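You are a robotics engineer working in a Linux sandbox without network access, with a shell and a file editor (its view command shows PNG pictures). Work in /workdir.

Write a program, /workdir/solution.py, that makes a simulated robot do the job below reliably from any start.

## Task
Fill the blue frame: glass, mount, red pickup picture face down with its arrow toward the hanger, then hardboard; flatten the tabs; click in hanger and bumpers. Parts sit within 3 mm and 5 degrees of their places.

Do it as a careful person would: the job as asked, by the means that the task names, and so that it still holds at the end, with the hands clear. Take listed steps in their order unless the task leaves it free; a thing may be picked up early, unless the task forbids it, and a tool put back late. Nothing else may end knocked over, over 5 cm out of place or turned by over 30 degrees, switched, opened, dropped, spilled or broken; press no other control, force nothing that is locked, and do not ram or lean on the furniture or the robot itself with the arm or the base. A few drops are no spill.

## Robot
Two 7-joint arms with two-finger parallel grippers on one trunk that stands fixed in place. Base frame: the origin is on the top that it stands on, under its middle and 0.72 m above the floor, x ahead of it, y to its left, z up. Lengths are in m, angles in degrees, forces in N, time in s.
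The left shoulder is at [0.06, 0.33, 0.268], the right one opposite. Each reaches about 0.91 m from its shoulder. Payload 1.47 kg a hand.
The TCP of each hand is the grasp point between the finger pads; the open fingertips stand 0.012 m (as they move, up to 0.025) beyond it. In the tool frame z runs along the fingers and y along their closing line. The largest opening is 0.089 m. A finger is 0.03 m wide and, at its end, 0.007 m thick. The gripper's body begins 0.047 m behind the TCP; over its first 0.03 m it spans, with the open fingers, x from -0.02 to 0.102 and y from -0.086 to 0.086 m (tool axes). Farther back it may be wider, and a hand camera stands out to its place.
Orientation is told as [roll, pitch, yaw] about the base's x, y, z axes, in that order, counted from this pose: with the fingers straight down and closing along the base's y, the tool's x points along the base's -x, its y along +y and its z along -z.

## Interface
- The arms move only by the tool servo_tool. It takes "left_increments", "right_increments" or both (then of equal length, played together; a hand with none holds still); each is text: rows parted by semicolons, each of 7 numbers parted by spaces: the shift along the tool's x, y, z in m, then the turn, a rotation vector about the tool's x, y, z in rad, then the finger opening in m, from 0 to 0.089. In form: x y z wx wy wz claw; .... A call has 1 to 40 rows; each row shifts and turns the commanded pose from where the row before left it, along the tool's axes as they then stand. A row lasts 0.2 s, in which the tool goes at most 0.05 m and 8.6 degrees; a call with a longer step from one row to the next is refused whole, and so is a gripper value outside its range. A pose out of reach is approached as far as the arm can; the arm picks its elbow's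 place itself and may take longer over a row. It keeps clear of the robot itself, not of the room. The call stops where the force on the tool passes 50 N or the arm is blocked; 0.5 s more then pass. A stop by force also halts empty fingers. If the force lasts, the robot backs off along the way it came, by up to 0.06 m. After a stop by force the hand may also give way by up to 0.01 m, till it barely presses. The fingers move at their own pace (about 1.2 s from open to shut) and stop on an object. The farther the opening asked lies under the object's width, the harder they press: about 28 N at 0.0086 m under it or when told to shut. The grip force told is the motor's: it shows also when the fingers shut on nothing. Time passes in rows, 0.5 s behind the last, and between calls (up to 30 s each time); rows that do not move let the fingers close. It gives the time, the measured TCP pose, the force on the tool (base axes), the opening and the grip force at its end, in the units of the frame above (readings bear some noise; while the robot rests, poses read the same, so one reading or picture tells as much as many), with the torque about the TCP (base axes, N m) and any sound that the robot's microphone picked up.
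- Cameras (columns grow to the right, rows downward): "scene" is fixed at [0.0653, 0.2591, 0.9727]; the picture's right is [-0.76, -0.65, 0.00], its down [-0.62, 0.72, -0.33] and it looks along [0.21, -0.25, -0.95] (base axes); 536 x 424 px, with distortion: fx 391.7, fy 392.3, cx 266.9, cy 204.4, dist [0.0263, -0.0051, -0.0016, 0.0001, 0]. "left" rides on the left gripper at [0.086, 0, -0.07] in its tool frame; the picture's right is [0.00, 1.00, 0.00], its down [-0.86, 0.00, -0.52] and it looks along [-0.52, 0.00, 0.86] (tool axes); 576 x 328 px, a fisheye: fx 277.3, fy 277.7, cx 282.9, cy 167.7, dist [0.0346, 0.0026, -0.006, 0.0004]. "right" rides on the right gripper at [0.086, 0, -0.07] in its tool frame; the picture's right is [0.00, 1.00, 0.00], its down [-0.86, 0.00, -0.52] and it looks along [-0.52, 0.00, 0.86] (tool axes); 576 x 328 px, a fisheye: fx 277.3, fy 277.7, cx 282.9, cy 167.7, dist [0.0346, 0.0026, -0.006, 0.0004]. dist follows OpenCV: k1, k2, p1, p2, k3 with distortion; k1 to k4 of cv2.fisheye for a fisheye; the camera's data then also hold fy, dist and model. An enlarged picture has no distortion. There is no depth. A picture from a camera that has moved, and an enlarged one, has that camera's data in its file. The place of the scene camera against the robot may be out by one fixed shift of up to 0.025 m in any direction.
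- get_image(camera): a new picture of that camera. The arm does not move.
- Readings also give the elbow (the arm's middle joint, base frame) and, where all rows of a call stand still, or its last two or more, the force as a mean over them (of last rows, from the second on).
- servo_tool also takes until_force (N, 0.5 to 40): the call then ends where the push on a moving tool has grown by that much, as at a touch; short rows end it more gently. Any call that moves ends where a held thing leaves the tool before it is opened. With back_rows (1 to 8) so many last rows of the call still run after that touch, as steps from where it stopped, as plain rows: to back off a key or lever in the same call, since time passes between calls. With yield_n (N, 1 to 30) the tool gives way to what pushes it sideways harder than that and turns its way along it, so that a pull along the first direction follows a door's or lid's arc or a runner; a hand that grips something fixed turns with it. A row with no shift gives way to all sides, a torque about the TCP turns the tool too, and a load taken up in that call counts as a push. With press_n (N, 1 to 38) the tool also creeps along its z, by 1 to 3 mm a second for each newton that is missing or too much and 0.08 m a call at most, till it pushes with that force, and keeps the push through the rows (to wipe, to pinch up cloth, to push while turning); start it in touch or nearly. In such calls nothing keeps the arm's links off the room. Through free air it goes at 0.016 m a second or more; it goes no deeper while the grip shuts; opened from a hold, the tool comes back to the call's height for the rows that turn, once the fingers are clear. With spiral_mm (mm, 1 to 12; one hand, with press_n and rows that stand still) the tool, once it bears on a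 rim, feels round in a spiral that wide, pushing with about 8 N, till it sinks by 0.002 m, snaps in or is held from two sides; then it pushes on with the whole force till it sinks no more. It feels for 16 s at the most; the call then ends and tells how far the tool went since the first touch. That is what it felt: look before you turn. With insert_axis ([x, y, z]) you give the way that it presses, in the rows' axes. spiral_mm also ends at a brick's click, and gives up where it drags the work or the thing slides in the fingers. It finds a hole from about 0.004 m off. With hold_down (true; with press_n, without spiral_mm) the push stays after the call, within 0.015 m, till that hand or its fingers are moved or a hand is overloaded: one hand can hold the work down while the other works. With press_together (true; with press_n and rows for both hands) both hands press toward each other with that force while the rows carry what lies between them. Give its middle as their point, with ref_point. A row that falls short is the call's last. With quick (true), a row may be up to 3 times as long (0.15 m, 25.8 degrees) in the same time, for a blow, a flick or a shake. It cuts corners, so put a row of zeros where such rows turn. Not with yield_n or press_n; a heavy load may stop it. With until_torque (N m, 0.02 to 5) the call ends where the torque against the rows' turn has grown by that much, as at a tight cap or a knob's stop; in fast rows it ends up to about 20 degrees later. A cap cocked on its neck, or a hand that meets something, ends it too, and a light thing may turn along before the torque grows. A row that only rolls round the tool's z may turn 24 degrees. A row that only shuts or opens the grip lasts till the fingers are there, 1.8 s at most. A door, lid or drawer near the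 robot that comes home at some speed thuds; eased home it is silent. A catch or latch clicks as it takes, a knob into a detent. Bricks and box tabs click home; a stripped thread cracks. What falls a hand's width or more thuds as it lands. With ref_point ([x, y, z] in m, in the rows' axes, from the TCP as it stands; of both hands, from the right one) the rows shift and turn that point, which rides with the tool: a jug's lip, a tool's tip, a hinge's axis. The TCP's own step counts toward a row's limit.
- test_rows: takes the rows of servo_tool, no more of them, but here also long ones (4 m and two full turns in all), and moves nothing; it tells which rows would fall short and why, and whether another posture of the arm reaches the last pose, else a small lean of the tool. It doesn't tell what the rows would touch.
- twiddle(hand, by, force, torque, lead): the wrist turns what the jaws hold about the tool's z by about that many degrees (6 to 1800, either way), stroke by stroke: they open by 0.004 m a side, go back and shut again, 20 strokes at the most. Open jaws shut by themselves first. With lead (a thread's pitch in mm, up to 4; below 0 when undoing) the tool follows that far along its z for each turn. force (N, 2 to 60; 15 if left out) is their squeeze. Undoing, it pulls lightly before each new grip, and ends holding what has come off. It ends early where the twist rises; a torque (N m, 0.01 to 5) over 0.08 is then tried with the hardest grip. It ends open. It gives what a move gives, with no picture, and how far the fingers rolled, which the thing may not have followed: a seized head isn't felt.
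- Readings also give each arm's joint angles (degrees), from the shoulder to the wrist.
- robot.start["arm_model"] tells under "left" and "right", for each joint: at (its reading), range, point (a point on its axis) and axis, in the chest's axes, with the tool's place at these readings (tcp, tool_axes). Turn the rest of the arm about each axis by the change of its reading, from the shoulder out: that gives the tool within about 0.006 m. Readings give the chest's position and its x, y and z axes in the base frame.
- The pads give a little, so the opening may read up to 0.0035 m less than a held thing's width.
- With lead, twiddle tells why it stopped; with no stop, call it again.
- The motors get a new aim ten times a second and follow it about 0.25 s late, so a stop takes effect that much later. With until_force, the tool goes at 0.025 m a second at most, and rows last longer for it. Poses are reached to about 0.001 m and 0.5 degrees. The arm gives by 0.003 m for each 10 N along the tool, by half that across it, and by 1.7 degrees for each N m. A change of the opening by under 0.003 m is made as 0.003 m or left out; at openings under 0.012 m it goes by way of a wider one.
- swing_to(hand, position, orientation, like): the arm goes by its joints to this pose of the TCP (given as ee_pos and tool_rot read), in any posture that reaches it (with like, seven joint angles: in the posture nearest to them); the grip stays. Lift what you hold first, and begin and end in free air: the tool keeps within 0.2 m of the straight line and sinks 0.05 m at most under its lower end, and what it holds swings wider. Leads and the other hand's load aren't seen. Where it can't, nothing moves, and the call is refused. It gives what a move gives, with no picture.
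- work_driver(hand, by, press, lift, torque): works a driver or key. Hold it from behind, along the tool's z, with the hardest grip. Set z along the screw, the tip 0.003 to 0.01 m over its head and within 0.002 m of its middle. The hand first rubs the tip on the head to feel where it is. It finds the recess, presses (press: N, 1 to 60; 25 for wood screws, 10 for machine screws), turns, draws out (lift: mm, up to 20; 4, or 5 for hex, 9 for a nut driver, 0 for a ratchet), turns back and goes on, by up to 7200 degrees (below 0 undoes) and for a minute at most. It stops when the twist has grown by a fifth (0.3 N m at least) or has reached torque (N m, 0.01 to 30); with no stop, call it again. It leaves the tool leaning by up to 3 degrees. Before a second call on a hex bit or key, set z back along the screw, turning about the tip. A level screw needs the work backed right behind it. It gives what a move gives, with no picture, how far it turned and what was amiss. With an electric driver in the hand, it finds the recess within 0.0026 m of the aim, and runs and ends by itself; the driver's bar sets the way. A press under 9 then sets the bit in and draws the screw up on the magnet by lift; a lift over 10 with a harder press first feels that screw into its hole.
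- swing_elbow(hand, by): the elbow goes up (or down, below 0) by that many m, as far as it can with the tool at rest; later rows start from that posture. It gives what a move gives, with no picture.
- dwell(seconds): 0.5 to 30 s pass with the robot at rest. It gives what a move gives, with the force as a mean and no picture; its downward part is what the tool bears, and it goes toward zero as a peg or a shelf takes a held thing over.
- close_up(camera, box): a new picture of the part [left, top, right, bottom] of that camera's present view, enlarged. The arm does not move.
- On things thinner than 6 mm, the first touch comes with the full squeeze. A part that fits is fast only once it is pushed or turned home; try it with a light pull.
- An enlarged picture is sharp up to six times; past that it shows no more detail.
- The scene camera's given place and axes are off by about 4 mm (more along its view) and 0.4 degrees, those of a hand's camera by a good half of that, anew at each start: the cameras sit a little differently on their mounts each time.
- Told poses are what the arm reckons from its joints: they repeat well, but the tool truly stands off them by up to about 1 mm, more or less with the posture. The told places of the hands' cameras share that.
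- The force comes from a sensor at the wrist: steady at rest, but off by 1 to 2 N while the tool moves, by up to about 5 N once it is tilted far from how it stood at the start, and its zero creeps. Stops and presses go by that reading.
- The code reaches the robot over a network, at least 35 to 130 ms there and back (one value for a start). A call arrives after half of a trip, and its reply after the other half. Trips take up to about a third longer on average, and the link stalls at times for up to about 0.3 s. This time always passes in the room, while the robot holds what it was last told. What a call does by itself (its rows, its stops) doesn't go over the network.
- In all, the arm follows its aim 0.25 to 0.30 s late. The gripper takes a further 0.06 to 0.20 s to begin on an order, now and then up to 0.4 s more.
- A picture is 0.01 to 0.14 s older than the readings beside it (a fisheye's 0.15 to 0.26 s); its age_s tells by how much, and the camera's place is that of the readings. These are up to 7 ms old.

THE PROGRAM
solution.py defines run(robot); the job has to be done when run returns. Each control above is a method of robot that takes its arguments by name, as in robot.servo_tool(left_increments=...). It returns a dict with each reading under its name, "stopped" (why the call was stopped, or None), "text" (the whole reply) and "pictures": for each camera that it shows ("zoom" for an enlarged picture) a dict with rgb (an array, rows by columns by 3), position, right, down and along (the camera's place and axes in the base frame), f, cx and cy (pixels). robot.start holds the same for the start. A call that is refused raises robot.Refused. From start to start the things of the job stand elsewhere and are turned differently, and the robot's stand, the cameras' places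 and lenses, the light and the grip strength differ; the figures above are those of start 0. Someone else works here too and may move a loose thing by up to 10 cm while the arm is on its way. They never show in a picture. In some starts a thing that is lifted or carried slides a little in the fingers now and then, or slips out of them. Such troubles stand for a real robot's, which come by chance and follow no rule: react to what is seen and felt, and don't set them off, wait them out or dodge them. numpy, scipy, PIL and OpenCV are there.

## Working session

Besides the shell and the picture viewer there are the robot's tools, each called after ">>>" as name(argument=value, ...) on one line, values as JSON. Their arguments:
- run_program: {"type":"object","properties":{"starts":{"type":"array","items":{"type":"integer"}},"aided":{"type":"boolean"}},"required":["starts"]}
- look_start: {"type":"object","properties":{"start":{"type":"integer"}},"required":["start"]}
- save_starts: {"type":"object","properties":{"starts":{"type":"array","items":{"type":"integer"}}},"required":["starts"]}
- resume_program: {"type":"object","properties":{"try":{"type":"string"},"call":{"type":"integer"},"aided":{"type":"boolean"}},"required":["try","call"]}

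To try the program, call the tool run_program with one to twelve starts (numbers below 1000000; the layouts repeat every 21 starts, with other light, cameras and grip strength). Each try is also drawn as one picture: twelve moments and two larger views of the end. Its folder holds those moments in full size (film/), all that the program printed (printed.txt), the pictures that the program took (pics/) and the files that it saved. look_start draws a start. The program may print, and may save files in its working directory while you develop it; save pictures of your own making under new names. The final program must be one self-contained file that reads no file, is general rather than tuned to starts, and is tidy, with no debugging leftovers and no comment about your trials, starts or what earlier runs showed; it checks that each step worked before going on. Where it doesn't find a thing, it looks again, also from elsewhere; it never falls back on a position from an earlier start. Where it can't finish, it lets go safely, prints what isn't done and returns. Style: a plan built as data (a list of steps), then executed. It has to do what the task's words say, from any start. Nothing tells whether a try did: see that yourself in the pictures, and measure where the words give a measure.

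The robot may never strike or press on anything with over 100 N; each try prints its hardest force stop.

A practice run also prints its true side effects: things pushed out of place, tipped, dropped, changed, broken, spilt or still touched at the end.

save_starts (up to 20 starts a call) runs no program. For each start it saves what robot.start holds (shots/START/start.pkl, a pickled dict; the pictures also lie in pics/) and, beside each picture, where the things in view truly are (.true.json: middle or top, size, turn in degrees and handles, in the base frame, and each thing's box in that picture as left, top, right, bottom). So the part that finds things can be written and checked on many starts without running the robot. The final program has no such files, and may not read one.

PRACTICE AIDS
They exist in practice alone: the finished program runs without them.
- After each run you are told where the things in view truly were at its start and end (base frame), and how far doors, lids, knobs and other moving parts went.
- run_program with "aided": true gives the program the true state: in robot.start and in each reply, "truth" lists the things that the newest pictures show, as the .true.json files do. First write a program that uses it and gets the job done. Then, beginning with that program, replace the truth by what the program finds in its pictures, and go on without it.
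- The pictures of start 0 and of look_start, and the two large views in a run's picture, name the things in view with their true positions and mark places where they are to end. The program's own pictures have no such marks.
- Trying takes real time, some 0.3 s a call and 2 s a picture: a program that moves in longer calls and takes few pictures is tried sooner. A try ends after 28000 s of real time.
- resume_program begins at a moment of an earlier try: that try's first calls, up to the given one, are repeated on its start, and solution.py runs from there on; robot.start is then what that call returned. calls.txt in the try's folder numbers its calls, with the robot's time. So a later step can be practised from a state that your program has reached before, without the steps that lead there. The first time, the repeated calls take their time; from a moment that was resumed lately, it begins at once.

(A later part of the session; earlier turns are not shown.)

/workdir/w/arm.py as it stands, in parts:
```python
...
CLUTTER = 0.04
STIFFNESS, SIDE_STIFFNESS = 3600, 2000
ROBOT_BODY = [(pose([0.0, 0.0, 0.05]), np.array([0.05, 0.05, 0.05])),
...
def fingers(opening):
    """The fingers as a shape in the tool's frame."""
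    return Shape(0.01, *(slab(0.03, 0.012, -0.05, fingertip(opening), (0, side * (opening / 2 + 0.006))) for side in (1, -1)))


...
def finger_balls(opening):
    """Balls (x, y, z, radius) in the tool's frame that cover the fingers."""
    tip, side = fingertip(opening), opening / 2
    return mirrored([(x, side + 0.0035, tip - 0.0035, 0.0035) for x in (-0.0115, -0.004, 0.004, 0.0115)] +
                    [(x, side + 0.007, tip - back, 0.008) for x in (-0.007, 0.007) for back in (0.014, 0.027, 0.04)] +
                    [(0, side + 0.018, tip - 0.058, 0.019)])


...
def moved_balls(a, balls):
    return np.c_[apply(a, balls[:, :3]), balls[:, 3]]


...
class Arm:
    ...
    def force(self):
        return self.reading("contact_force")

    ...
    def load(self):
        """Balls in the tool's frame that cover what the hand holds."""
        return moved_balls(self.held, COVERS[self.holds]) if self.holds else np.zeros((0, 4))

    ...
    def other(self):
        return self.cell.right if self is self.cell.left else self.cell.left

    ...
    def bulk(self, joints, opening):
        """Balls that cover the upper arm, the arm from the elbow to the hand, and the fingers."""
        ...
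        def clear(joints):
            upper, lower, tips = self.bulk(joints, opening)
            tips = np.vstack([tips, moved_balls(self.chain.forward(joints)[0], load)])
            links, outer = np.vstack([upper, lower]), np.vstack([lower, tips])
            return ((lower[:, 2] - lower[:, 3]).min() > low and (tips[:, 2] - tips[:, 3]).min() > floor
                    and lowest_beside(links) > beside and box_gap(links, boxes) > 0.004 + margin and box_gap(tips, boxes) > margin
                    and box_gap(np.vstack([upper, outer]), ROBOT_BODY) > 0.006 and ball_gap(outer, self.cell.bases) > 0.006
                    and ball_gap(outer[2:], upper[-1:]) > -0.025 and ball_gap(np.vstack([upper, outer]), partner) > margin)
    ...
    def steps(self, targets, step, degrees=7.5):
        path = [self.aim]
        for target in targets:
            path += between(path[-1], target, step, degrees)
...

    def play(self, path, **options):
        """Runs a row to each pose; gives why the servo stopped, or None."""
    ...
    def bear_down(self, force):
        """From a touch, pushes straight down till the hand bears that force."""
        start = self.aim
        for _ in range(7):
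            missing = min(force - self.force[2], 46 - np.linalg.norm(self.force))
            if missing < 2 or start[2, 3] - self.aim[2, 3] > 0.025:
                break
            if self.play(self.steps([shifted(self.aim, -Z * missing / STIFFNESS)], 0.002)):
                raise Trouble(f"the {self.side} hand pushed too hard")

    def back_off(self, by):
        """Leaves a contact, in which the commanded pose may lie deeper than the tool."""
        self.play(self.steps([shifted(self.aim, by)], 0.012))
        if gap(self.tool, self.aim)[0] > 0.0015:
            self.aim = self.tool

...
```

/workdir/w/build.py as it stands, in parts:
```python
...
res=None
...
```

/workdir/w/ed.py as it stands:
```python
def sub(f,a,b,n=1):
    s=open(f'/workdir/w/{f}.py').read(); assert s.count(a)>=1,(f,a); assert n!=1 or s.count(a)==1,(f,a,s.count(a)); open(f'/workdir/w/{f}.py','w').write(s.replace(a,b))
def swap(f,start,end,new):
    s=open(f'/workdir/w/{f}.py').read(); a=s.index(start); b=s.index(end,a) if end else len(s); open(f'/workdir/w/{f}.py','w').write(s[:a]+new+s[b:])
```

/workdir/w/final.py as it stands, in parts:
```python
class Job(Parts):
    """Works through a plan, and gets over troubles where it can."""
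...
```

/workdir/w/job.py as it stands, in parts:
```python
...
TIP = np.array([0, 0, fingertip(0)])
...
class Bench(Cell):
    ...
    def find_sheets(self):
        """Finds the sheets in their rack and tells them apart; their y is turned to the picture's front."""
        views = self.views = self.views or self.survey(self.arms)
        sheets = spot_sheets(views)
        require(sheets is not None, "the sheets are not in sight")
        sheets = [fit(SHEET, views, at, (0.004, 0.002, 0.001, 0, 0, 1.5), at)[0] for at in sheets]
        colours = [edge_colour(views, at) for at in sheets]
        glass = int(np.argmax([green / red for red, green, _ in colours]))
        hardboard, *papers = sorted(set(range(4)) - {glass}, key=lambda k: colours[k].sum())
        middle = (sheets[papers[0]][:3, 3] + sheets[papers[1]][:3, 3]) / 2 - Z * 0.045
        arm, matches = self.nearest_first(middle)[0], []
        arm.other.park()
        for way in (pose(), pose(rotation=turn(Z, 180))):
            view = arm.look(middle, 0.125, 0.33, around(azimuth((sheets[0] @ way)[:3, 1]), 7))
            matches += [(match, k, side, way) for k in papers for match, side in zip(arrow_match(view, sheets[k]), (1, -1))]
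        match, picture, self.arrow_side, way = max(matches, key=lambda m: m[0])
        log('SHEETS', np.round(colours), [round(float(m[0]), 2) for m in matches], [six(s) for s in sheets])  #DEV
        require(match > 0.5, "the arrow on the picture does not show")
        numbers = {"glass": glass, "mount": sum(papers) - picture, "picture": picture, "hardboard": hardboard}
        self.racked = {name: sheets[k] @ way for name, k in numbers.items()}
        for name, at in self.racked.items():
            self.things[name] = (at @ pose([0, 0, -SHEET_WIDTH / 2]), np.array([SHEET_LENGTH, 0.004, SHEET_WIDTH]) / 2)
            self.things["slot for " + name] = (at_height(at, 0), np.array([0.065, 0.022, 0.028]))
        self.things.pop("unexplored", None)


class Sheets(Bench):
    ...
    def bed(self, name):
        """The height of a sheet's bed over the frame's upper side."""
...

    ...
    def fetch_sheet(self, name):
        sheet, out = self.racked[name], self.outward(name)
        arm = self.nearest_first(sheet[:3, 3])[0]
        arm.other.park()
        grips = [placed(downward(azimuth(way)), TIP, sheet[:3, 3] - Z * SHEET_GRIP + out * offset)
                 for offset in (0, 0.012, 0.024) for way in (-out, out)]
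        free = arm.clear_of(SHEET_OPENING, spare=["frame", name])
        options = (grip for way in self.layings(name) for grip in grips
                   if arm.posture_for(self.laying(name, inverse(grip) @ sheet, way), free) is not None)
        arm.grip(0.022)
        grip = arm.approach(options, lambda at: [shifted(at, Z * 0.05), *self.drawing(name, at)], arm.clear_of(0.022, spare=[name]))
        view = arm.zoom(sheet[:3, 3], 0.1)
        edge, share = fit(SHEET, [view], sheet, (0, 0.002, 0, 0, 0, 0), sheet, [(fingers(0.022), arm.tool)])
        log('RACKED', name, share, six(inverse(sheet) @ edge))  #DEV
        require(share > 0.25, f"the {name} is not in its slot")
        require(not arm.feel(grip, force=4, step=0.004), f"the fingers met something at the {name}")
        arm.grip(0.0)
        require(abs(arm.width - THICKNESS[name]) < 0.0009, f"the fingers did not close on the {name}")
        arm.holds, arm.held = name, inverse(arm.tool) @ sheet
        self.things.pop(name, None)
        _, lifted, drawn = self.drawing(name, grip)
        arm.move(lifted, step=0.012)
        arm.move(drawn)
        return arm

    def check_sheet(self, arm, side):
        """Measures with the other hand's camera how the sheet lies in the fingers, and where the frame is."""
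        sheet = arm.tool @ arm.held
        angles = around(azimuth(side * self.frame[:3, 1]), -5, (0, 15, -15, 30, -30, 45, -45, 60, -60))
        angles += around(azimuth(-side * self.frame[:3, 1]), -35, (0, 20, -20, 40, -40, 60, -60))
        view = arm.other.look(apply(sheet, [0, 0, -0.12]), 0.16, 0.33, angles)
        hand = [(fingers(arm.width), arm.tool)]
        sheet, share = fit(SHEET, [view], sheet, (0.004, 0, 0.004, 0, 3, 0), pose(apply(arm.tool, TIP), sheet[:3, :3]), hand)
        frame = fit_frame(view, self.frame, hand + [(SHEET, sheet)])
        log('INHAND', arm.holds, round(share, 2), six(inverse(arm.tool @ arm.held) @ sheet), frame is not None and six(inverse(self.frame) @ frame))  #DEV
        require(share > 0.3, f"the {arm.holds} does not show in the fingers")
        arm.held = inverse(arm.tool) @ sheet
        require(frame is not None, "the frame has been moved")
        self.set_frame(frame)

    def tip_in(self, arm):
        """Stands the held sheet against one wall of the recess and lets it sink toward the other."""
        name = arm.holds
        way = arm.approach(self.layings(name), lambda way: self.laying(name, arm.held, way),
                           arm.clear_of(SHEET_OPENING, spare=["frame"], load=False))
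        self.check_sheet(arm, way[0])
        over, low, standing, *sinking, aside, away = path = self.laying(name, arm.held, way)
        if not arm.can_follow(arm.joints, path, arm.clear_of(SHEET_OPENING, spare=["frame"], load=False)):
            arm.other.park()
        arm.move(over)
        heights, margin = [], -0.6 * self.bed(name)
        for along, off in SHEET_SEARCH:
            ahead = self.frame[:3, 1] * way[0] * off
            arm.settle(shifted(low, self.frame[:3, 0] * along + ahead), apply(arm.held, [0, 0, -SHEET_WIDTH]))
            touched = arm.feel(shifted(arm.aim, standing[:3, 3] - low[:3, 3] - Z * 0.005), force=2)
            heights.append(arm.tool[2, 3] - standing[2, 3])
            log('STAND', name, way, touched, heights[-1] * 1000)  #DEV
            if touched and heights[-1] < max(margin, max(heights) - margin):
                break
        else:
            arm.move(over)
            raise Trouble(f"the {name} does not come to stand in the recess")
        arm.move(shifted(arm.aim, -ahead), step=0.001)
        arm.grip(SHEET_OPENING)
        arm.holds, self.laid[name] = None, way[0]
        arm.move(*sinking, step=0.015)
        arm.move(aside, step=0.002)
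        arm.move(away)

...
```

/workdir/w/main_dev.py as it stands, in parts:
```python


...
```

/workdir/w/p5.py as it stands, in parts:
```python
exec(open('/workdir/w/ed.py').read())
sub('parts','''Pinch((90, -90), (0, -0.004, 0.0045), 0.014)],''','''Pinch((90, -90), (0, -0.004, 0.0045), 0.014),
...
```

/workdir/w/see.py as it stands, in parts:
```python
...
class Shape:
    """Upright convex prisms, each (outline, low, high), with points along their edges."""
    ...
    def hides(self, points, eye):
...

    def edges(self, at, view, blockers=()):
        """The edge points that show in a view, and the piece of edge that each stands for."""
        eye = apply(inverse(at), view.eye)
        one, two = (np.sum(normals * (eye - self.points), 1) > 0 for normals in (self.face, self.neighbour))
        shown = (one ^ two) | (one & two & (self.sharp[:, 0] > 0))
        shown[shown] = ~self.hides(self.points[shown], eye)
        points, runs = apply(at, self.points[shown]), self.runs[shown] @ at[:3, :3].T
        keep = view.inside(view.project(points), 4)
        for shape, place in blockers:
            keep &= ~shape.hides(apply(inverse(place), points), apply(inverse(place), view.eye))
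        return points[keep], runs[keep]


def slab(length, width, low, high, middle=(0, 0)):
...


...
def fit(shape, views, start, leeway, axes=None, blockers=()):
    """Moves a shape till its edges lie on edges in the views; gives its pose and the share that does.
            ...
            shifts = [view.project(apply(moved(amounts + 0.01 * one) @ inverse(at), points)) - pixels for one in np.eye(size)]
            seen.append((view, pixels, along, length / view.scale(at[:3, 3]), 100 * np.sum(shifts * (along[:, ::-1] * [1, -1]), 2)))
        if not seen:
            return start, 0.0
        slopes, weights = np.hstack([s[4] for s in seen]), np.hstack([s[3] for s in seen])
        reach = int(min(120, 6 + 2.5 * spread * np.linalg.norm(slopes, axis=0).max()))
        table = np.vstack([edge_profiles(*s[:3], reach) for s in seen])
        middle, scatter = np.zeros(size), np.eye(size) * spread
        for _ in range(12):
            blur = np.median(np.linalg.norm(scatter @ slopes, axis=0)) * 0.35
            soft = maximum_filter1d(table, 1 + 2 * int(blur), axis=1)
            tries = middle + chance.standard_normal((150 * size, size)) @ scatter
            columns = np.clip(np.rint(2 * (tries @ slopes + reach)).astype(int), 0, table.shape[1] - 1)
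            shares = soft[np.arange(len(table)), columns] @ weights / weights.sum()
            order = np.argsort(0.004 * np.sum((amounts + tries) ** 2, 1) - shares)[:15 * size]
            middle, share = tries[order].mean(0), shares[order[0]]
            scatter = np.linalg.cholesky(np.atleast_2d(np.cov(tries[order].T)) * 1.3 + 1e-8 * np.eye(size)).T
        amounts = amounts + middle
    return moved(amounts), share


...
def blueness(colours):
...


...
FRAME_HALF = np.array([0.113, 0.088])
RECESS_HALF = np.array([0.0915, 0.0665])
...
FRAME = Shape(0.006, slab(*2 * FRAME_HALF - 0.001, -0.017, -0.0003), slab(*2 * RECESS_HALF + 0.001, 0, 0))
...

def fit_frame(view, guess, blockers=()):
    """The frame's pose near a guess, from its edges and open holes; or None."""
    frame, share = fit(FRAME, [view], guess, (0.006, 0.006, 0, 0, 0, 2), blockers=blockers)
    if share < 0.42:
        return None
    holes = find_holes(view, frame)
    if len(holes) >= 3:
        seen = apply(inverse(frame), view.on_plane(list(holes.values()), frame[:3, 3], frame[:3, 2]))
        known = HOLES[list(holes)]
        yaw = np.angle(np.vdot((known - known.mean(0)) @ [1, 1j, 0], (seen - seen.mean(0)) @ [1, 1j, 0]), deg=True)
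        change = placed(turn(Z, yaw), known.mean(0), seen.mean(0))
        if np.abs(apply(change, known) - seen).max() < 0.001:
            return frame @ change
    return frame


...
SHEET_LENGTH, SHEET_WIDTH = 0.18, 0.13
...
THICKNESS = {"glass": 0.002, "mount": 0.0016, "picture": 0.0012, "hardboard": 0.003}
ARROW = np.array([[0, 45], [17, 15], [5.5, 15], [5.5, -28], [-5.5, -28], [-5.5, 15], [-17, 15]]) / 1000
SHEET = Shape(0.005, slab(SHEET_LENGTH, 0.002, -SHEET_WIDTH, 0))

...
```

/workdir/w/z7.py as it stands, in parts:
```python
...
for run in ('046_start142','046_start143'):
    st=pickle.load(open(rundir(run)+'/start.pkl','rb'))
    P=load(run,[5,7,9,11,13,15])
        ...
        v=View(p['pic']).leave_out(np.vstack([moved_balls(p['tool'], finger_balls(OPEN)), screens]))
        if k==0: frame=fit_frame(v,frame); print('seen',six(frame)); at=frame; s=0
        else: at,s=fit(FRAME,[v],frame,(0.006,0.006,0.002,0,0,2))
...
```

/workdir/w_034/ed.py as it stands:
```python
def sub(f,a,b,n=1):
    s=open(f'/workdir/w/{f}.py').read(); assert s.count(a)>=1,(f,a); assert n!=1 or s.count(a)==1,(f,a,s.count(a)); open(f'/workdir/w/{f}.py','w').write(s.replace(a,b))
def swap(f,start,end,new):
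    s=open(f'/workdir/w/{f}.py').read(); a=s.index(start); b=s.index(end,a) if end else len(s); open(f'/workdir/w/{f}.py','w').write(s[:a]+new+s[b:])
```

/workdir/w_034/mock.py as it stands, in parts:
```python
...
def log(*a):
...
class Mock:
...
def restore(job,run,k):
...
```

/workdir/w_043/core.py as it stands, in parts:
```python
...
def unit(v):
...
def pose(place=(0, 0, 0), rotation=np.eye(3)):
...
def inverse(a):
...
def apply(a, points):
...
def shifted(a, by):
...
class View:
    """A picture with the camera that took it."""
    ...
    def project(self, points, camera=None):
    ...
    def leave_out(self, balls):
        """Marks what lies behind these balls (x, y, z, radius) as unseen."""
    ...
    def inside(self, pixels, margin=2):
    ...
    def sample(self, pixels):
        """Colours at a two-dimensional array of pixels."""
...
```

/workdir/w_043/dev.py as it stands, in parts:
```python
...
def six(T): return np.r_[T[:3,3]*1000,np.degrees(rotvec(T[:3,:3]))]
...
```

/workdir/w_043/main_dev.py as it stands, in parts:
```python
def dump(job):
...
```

```bash
cd /workdir && cat > w/z10.py <<'E'
exec(open('/workdir/w/mock.py').read())
C=pickle.load(open('/workdir/w/inhand.pkl','rb'))
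for c in C:
    v=View.__new__(View); v.__dict__=c['view']; c['view']=v
C=[c for c in C if c['true'] is not None]
SH={n:Shape(0.005, slab(SHEET_LENGTH, t, -SHEET_WIDTH, 0)) for n,t in THICKNESS.items()}
V={'old':lambda c:(SHEET,(0.004,0,0.004,0,3,0)),'thick':lambda c:(SH[c['name']],(0.004,0,0.004,0,3,0)),
   'thick+n':lambda c:(SH[c['name']],(0.004,0.001,0.004,0,3,0))}
R=collections.defaultdict(list)
for c in C:
    s=c['sheet']; hand=[(fingers(c['width']),c['tool'])]
    mid=apply(s,[0,0,-0.065]); graze=math.degrees(math.acos(abs(unit(c['view'].eye-mid)@s[:3,1])))
    R['prior'].append([*((mid-c['true'])@s[:3,:3]*1000),0,graze])
    for k,f in V.items():
        sh,lee=f(c); s2,share=fit(sh,[c['view']],s,lee,pose(apply(c['tool'],TIP),s[:3,:3]),hand)
        R[k].append([*((apply(s2,[0,0,-0.065])-c['true'])@s[:3,:3]*1000),six(inverse(s)@s2)[4],graze])
R={k:np.array(v) for k,v in R.items()}
pickle.dump(R,open('/workdir/w/R.pkl','wb'))
g=R['prior'][:,4]; print(np.histogram(g,[0,30,40,50,55,60,65,70,90]))
for k,v in R.items():
    for nm,m in (('<50',g<50),('>=50',g>=50)):
        print(k,nm,m.sum(),'rms',np.sqrt((v[m,:4]**2).mean(0)),'p95',np.percentile(np.abs(v[m,:4]),95,axis=0),'max',np.abs(v[m,:4]).max(0))
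for i,c in enumerate(C):
    if max(np.abs(R[k][i,[0,2]]).max() for k in R)>2: print(c['run'],c['name'],round(g[i]),*[R[k][i,:3].round(1) for k in R])
E
time python w/z10.py
```

```text
(array([124,   3,   1,   0,   0,   0,  21,  14]), array([ 0, 30, 40, 50, 55, 60, 65, 70, 90]))
prior <50 128 rms [0.6  0.55 1.21 0.  ] p95 [1.28 1.02 1.34 0.  ] max [1.79 1.65 7.32 0.  ]
prior >=50 35 rms [0.69 0.52 1.24 0.  ] p95 [1.16 0.96 0.52 0.  ] max [2.23 1.36 7.13 0.  ]
old <50 128 rms [0.59 0.55 0.65 0.17] p95 [1.08 1.02 1.31 0.35] max [1.67 1.65 1.96 0.68]
old >=50 35 rms [1.14 0.52 1.49 0.3 ] p95 [2.49 0.96 2.98 0.42] max [3.24 1.36 4.29 1.25]
thick <50 128 rms [0.59 0.55 0.67 0.17] p95 [1.   1.02 1.42 0.34] max [1.62 1.65 2.   0.68]
thick >=50 35 rms [0.82 0.52 1.2  0.35] p95 [1.66 0.96 2.21 0.69] max [1.81 1.36 2.5  1.25]
thick+n <50 128 rms [0.58 0.7  0.63 0.14] p95 [1.05 1.42 1.24 0.25] max [1.75 2.08 2.04 0.6 ]
thick+n >=50 35 rms [0.76 0.52 1.17 0.25] p95 [1.59 0.91 2.07 0.45] max [1.64 1.   2.58 0.86]
034_start57 glass 23 [ 0.  -0.3  0.3] [ 0.7 -0.3  2. ] [ 0.7 -0.3  2. ] [ 0.8 -0.6  2. ]
034_start82 hardboard 70 [ 2.2 -0.1  0.4] [ 0.7 -0.1 -0.7] [ 0.9 -0.1 -0.6] [ 0.9 -0.3 -0.8]
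034_start83 glass 24 [ 0.2 -0.6  7.3] [-0.5 -0.6  1. ] [-0.5 -0.6  1. ] [-0.5 -1.4  1.4]
034_start83 picture 40 [-0.2  0.4  3.4] [-0.5  0.4 -1.1] [-0.6  0.4 -1.1] [ 0.2 -2.1  0.3]
042_start84 glass 70 [ 0.5 -0.6  7.1] [ 0.6 -0.6 -1.7] [ 0.6 -0.6 -1.7] [-0.3  0.2  1.9]
042_start89 glass 71 [-1.1  0.3 -0.3] [-0.4  0.3  1.4] [-0.4  0.3  1.4] [ 0.3 -0.4 -2.1]
042_start96 picture 70 [ 0.9 -0.2  0.5] [-1.3 -0.2  3.2] [-1.2 -0.2  1.3] [-0.9 -0.5  0.8]
043_start105 hardboard 23 [-0.4 -0.3  5.8] [-1.3 -0.3  0.4] [-1.2 -0.3  0.7] [-1.2 -0.5  0.6]
043_start115 glass 70 [ 0.4 -0.9 -0.4] [ 0.7 -0.9 -2.1] [ 0.7 -0.9 -2.1] [ 0.4 -0.6 -1.7]
043_start117 picture 70 [ 0.4 -0.3  0.3] [-0.1 -0.3  0.8] [-0.4 -0.3 -0.4] [-1.2  0.9  2.6]
043_start117 hardboard 70 [ 0.1 -0.   0. ] [ 2.4 -0.  -0.8] [ 0.1 -0.  -0.4] [-0.2  0.5  1.1]
043_start124 mount 69 [0.4 1.  0.1] [-1.8  1.   2.6] [-1.8  1.   2.5] [-1.6  0.7  2.1]
043_start124 picture 69 [0.4 1.4 0.2] [-1.6  1.4  2.9] [-1.6  1.4  2.1] [-0.8  0.5 -0.6]
046_start136 glass 44 [-0.3 -0.1  7. ] [ 0.7 -0.1  0.3] [ 0.7 -0.1  0.3] [-0.3 -0.9  0.9]
046_start136 hardboard 23 [-0.6 -0.   0.9] [-0.1 -0.   1.9] [-0.1 -0.   2. ] [-0.1  0.1  1.9]
046_start138 picture 69 [ 0.8  0.9 -0. ] [-0.3  0.9  2.2] [-0.3  0.9  0.2] [-0.3  0.9  0.2]
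046_start138 hardboard 69 [ 0.4 -0.5  0.3] [ 3.2 -0.5 -4.3] [ 0.8 -0.5 -1.4] [ 0.5  0.  -1. ]
046_start145 picture 70 [-0.1 -0.4  0.5] [ 0.6 -0.4 -0.2] [ 0.6 -0.4 -2.4] [-0.5  0.8  1.2]
046_start145 hardboard 70 [ 0.1  0.3 -0.1] [ 2.7  0.3 -1.9] [ 0.5  0.3 -0.3] [ 0.4  0.3 -0.3]
real	0m15.595s
user	0m15.103s
sys	0m0.230s
```

```bash
cd /workdir && for d in runs/034* runs/04[2-6]*; do grep "^STAND\|^RISE" $d/log.txt | awk -v d=$(basename $d) '{k=$2; if($1=="STAND"){s[k]=s[k] sprintf(" %.1f",$NF); n[k]++} else r[k]=r[k] " " $NF} END{for(k in s) if(n[k]>1 || split(r[k],a," ")>1) print d,k,s[k],"| rise",substr(r[k],1,40)}'; done; grep -h "^STAND" runs/034*/log.txt runs/04[2-6]*/log.txt | wc -l
```

```text
034_start51 hardboard  9.2 9.0 8.4 4.2 9.9 9.2 -0.2 | rise  -1.1
034_start57 picture  0.1 | rise  5.1 -0.7
034_start63 mount  8.6 9.1 1.0 | rise  -0.6
034_start64 mount  6.1 7.0 6.3 -0.4 | rise  -0.3
034_start66 picture  4.3 -0.8 | rise  -0.4
034_start83 picture  3.7 3.6 6.0 0.1 | rise  4.9 -0.7
042_start96 hardboard  6.0 1.4 | rise  -0.9
042_start96 picture  8.9 9.5 8.2 8.8 2.9 | rise  -0.8
043_start105 glass  9.9 10.5 0.5 | rise  -0.7
043_start115 glass  9.4 -0.8 | rise  -0.5
043_start117 hardboard  4.2 5.3 -0.5 | rise  -1.1
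043_start124 hardboard  4.3 6.2 0.3 | rise  -0.6
043_start124 picture  9.5 8.0 9.7 8.2 2.4 | rise  -0.7
043_start124 mount  10.3 2.6 | rise  -0.5
043_start125 glass  7.8 8.1 -0.5 | rise  -0.7
046_start138 hardboard  0.9 | rise  5.6 3.6 3.4 3.4 3.2 3.6 3.5 3.4 3.6 3.3
206
```

```bash
cd /workdir && mkdir -p w_046 && cp w/{core,see,arm,job,parts,final,dev,main_dev,main_final}.py w_046/ && cat > w/e17.py <<'E'
exec(open('/workdir/w/ed.py').read())
sub('see','SHEET = Shape(0.005, slab(SHEET_LENGTH, 0.002, -SHEET_WIDTH, 0))',
 'SHEETS = {name: Shape(0.005, slab(SHEET_LENGTH, thickness, -SHEET_WIDTH, 0)) for name, thickness in THICKNESS.items()}')
sub('job','fit(SHEET, views, at, (0.004','fit(SHEETS["glass"], views, at, (0.004')
sub('job','edge, share = fit(SHEET, [view]','edge, share = fit(SHEETS[name], [view]')
sub('job','''        hand = [(fingers(arm.width), arm.tool)]
        sheet, share = fit(SHEET, [view], sheet, (0.004, 0, 0.004, 0, 3, 0), pose(apply(arm.tool, TIP), sheet[:3, :3]), hand)
        frame = fit_frame(view, self.frame, hand + [(SHEET, sheet)])''','''        shape, hand = SHEETS[arm.holds], [(fingers(arm.width), arm.tool)]
        sheet, share = fit(shape, [view], sheet, (0.004, 0.0006, 0.004, 0, 3, 0), pose(apply(arm.tool, TIP), sheet[:3, :3]), hand)
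        frame = fit_frame(view, self.frame, hand + [(shape, sheet)])''')
sub('job','heights, margin = [], -0.6 * self.bed(name)','heights, depth = [], -self.bed(name)')
sub('job','heights[-1] < max(margin, max(heights) - margin)','heights[-1] < max(depth - 0.0033, max(heights) - 0.6 * depth)')
sub('arm','STIFFNESS, SIDE_STIFFNESS = 3600, 2000','USUAL_STIFFNESS, GREATEST_STIFFNESS, SIDE_STIFFNESS = 3600, 10000, 2000')
swap('arm','        for _ in range(7):\n            missing','    def back_off','''        for _ in range(12):
            step = min((force - self.force[2]) / USUAL_STIFFNESS, (49 - np.linalg.norm(self.force)) / GREATEST_STIFFNESS)
            if step < 0.0005 or start[2, 3] - self.aim[2, 3] > 0.025 or self.play(self.steps([shifted(self.aim, -Z * step)], 0.002)):
                break

''')
sub('see','''def fit_frame(view, guess, blockers=()):''','''def rails_show(view, frame, blockers=()):
    """Tells whether the rails of a frame at this pose look blue, as far as they are in sight."""
    corners = np.c_[slab(*(FRAME_HALF + RECESS_HALF), 0, 0)[0], np.zeros(4)]
    for start, end in zip(corners, np.roll(corners, 1, axis=0)):
        points = apply(frame, np.linspace(start, end, 30))
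        pixels = view.project(points[in_sight(view, points, blockers)])
        if len(pixels) > 11 and np.mean(blueness(view.sample(pixels[None])) > 0.12) < 0.4:
            return False
    return True


def fit_frame(view, guess, blockers=()):''')
sub('see','    if share < 0.42:\n','    if share < 0.42 or not rails_show(view, frame, blockers):\n')
sub('see','''        keep = view.inside(view.project(points), 4)
        for shape, place in blockers:
            keep &= ~shape.hides(apply(inverse(place), points), apply(inverse(place), view.eye))
        return points[keep], runs[keep]
''','''        keep = in_sight(view, points, blockers)
        return points[keep], runs[keep]


def in_sight(view, points, blockers):
    """Which points are in the picture and behind none of the blockers (shape, pose)."""
    keep = view.inside(view.project(points), 4)
    for shape, place in blockers:
        keep &= ~shape.hides(apply(inverse(place), points), apply(inverse(place), view.eye))
    return keep
''')
E
python w/e17.py && cat > w/z11.py <<'E'
exec(open('/workdir/w/mock.py').read())
C=pickle.load(open('/workdir/w/inhand.pkl','rb'))
def shares(view,frame,blockers=()):
    out=[]
    corners = np.c_[slab(*(FRAME_HALF + RECESS_HALF), 0, 0)[0], np.zeros(4)]
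    for start, end in zip(corners, np.roll(corners, 1, axis=0)):
        points = apply(frame, np.linspace(start, end, 30))
        pixels = view.project(points[in_sight(view, points, blockers)])
        if len(pixels)>11: out.append(np.mean(blueness(view.sample(pixels[None])) > 0.12))
    return out
good=[];bad=[]
def test(tag,v,frame,bl=()):
    s=shares(v,frame,bl); good.append((min(s+[1]),len(s),tag))
    for d in ([.0215,0,0],[-.0215,0,0],[0,.0215,0],[0,-.0215,0]): bad.append((min(shares(v,frame@pose(d),bl)+[1]),tag))
for c in C:
    v=View.__new__(View); v.__dict__=c['view']
    test((c['run'],c['n']),v,c['frame'],[(fingers(c['width']),c['tool']),(SHEETS[c['name']],c['sheet'])])
def report():
    print(len(good),sorted(good)[:6]); b=np.array([x[0] for x in bad]); print('wrong poses passed',(b>=.4).mean()); good.clear(); bad.clear()
report()
for d in sorted(glob.glob('/workdir/runs/04[236]*')):
    run=os.path.basename(d); st=pickle.load(open(d+'/start.pkl','rb')); L=open(d+'/log.txt').read().split('\n')
    for i,l in enumerate(L):
        if l.startswith('STEP'): step=int(l.split()[1])
        if l.startswith(('TABS','ARROW')):
            n=int(L[i-1].split()[0][1:]); p=load(run,[n])[0]
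            job=Job(Mock(st,p['read'])); restore(job,run,step); job.readings=dict(job.readings,**p['read']); a=getattr(job,p['camera'])
            screens = np.vstack([job.bases, *a.other.bulk(a.other.joints, a.other.opening)[:2]])
            v=View(p['pic'],a.correction).leave_out(np.vstack([moved_balls(a.tool, finger_balls(a.width)), screens]))
            test((run,n),v,fit(FRAME,[v],job.frame,(0.006,0.006,0,0,0,2))[0])
report()
E
python w/z11.py; sed -i 's/if k==0: frame=fit_frame(v,frame); print/if k==0: print("fit_frame",fit_frame(v,frame)); frame=spot_frame([v],frame,(.25,.25)); frame=fit_frame(v,frame); print/' w/z7.py; python w/z7.py
```

```text
172 [(np.float64(0.8666666666666667), 2, ('034_start71', 158)), (np.float64(0.9230769230769231), 2, ('043_start113', 167)), (np.float64(0.9285714285714286), 2, ('034_start49', 140)), (np.float64(0.9285714285714286), 2, ('034_start71', 96)), (np.float64(0.9285714285714286), 2, ('043_start113', 104)), (np.float64(0.9333333333333333), 2, ('034_start49', 105))]
wrong poses passed 0.005813953488372093
131 [(np.float64(0.0), 4, ('043_start117', 342)), (np.float64(0.0), 4, ('043_start117', 344)), (np.float64(0.0), 4, ('043_start117', 381)), (np.float64(0.0), 4, ('043_start117', 388)), (np.float64(0.0), 4, ('043_start117', 390)), (np.float64(0.0), 4, ('043_start117', 418))]
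wrong poses passed 0.011450381679389313
rough [302.  32.  20.   0.   0.  90.]
fit_frame None
seen [294.85   9.03  20.     0.     0.    89.69]
046_start142 5 0 [0. 0. 0. 0. 0. 0.] [[0, 1, 2, 3], [0, 1, 2, 3, 4, 5]]
046_start142 7 0.68 [ 1.83 -0.45  1.77  0.    0.    0.01] [[0, 2, 3], [0, 1, 2, 4, 5]]
046_start142 9 0.71 [1.24 0.22 2.55 0.   0.   0.04] [[0, 1, 2, 3], [0, 1, 2, 3, 4, 5]]
046_start142 11 0.71 [-0.01  0.74  1.34  0.    0.    0.03] [[0, 1, 2, 3], [0, 1, 2, 3, 4, 5]]
046_start142 13 0.7 [ 0.28 -1.52  1.61  0.    0.   -0.02] [[0, 1, 2, 3], [0, 1, 2, 3, 4, 5]]
046_start142 15 0.75 [ 1.38 -0.41  2.04  0.    0.   -0.06] [[0, 1, 2, 3], [0, 1, 2, 3, 4, 5]]
rough [276.   6.  20.   0.   0.  90.]
fit_frame None
seen [294.84  11.11  20.     0.     0.    90.1 ]
046_start143 5 0 [0. 0. 0. 0. 0. 0.] [[0, 1], [2, 3]]
046_start143 7 0.68 [ 3.71 -3.1   4.76  0.    0.   -0.03] [[0, 1, 2, 3], [0, 1, 2, 3, 4, 5]]
046_start143 9 0.73 [-2.54 -5.84  5.36  0.    0.    0.01] [[0, 1, 2, 3], [0, 1, 2, 3, 4, 5]]
046_start143 11 0.7 [-5.44  1.24  3.65  0.    0.    0.09] [[0, 1, 2], [0, 2, 3, 4, 5]]
046_start143 13 0.68 [-3.1  -7.49  1.88  0.    0.    0.01] [[0, 1, 2, 3], [0, 1, 2, 3, 4, 5]]
046_start143 15 0.75 [ 4.5  -5.17  3.16  0.    0.    0.01] [[0, 1, 2, 3], [0, 1, 2, 3, 4, 5]]
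```

```bash
cd /workdir && sed -i 's/print(len(good),sorted(good)\[:6\])/print(len(good),[(round(float(g[0]),2),g[2]) for g in sorted(good) if "117" not in g[2][0]][:5])/' w/z11.py && python w/z11.py && python w/build.py
```

```text
172 [(0.87, ('034_start71', 158)), (0.92, ('043_start113', 167)), (0.93, ('034_start49', 140)), (0.93, ('034_start71', 96)), (0.93, ('043_start113', 104))]
wrong poses passed 0.005813953488372093
131 [(1.0, ('043_start115', 165)), (1.0, ('046_start138', 155)), (1.0, ('042_start100', 151)), (1.0, ('042_start100', 188)), (1.0, ('042_start100', 242))]
wrong poses passed 0.011450381679389313
```

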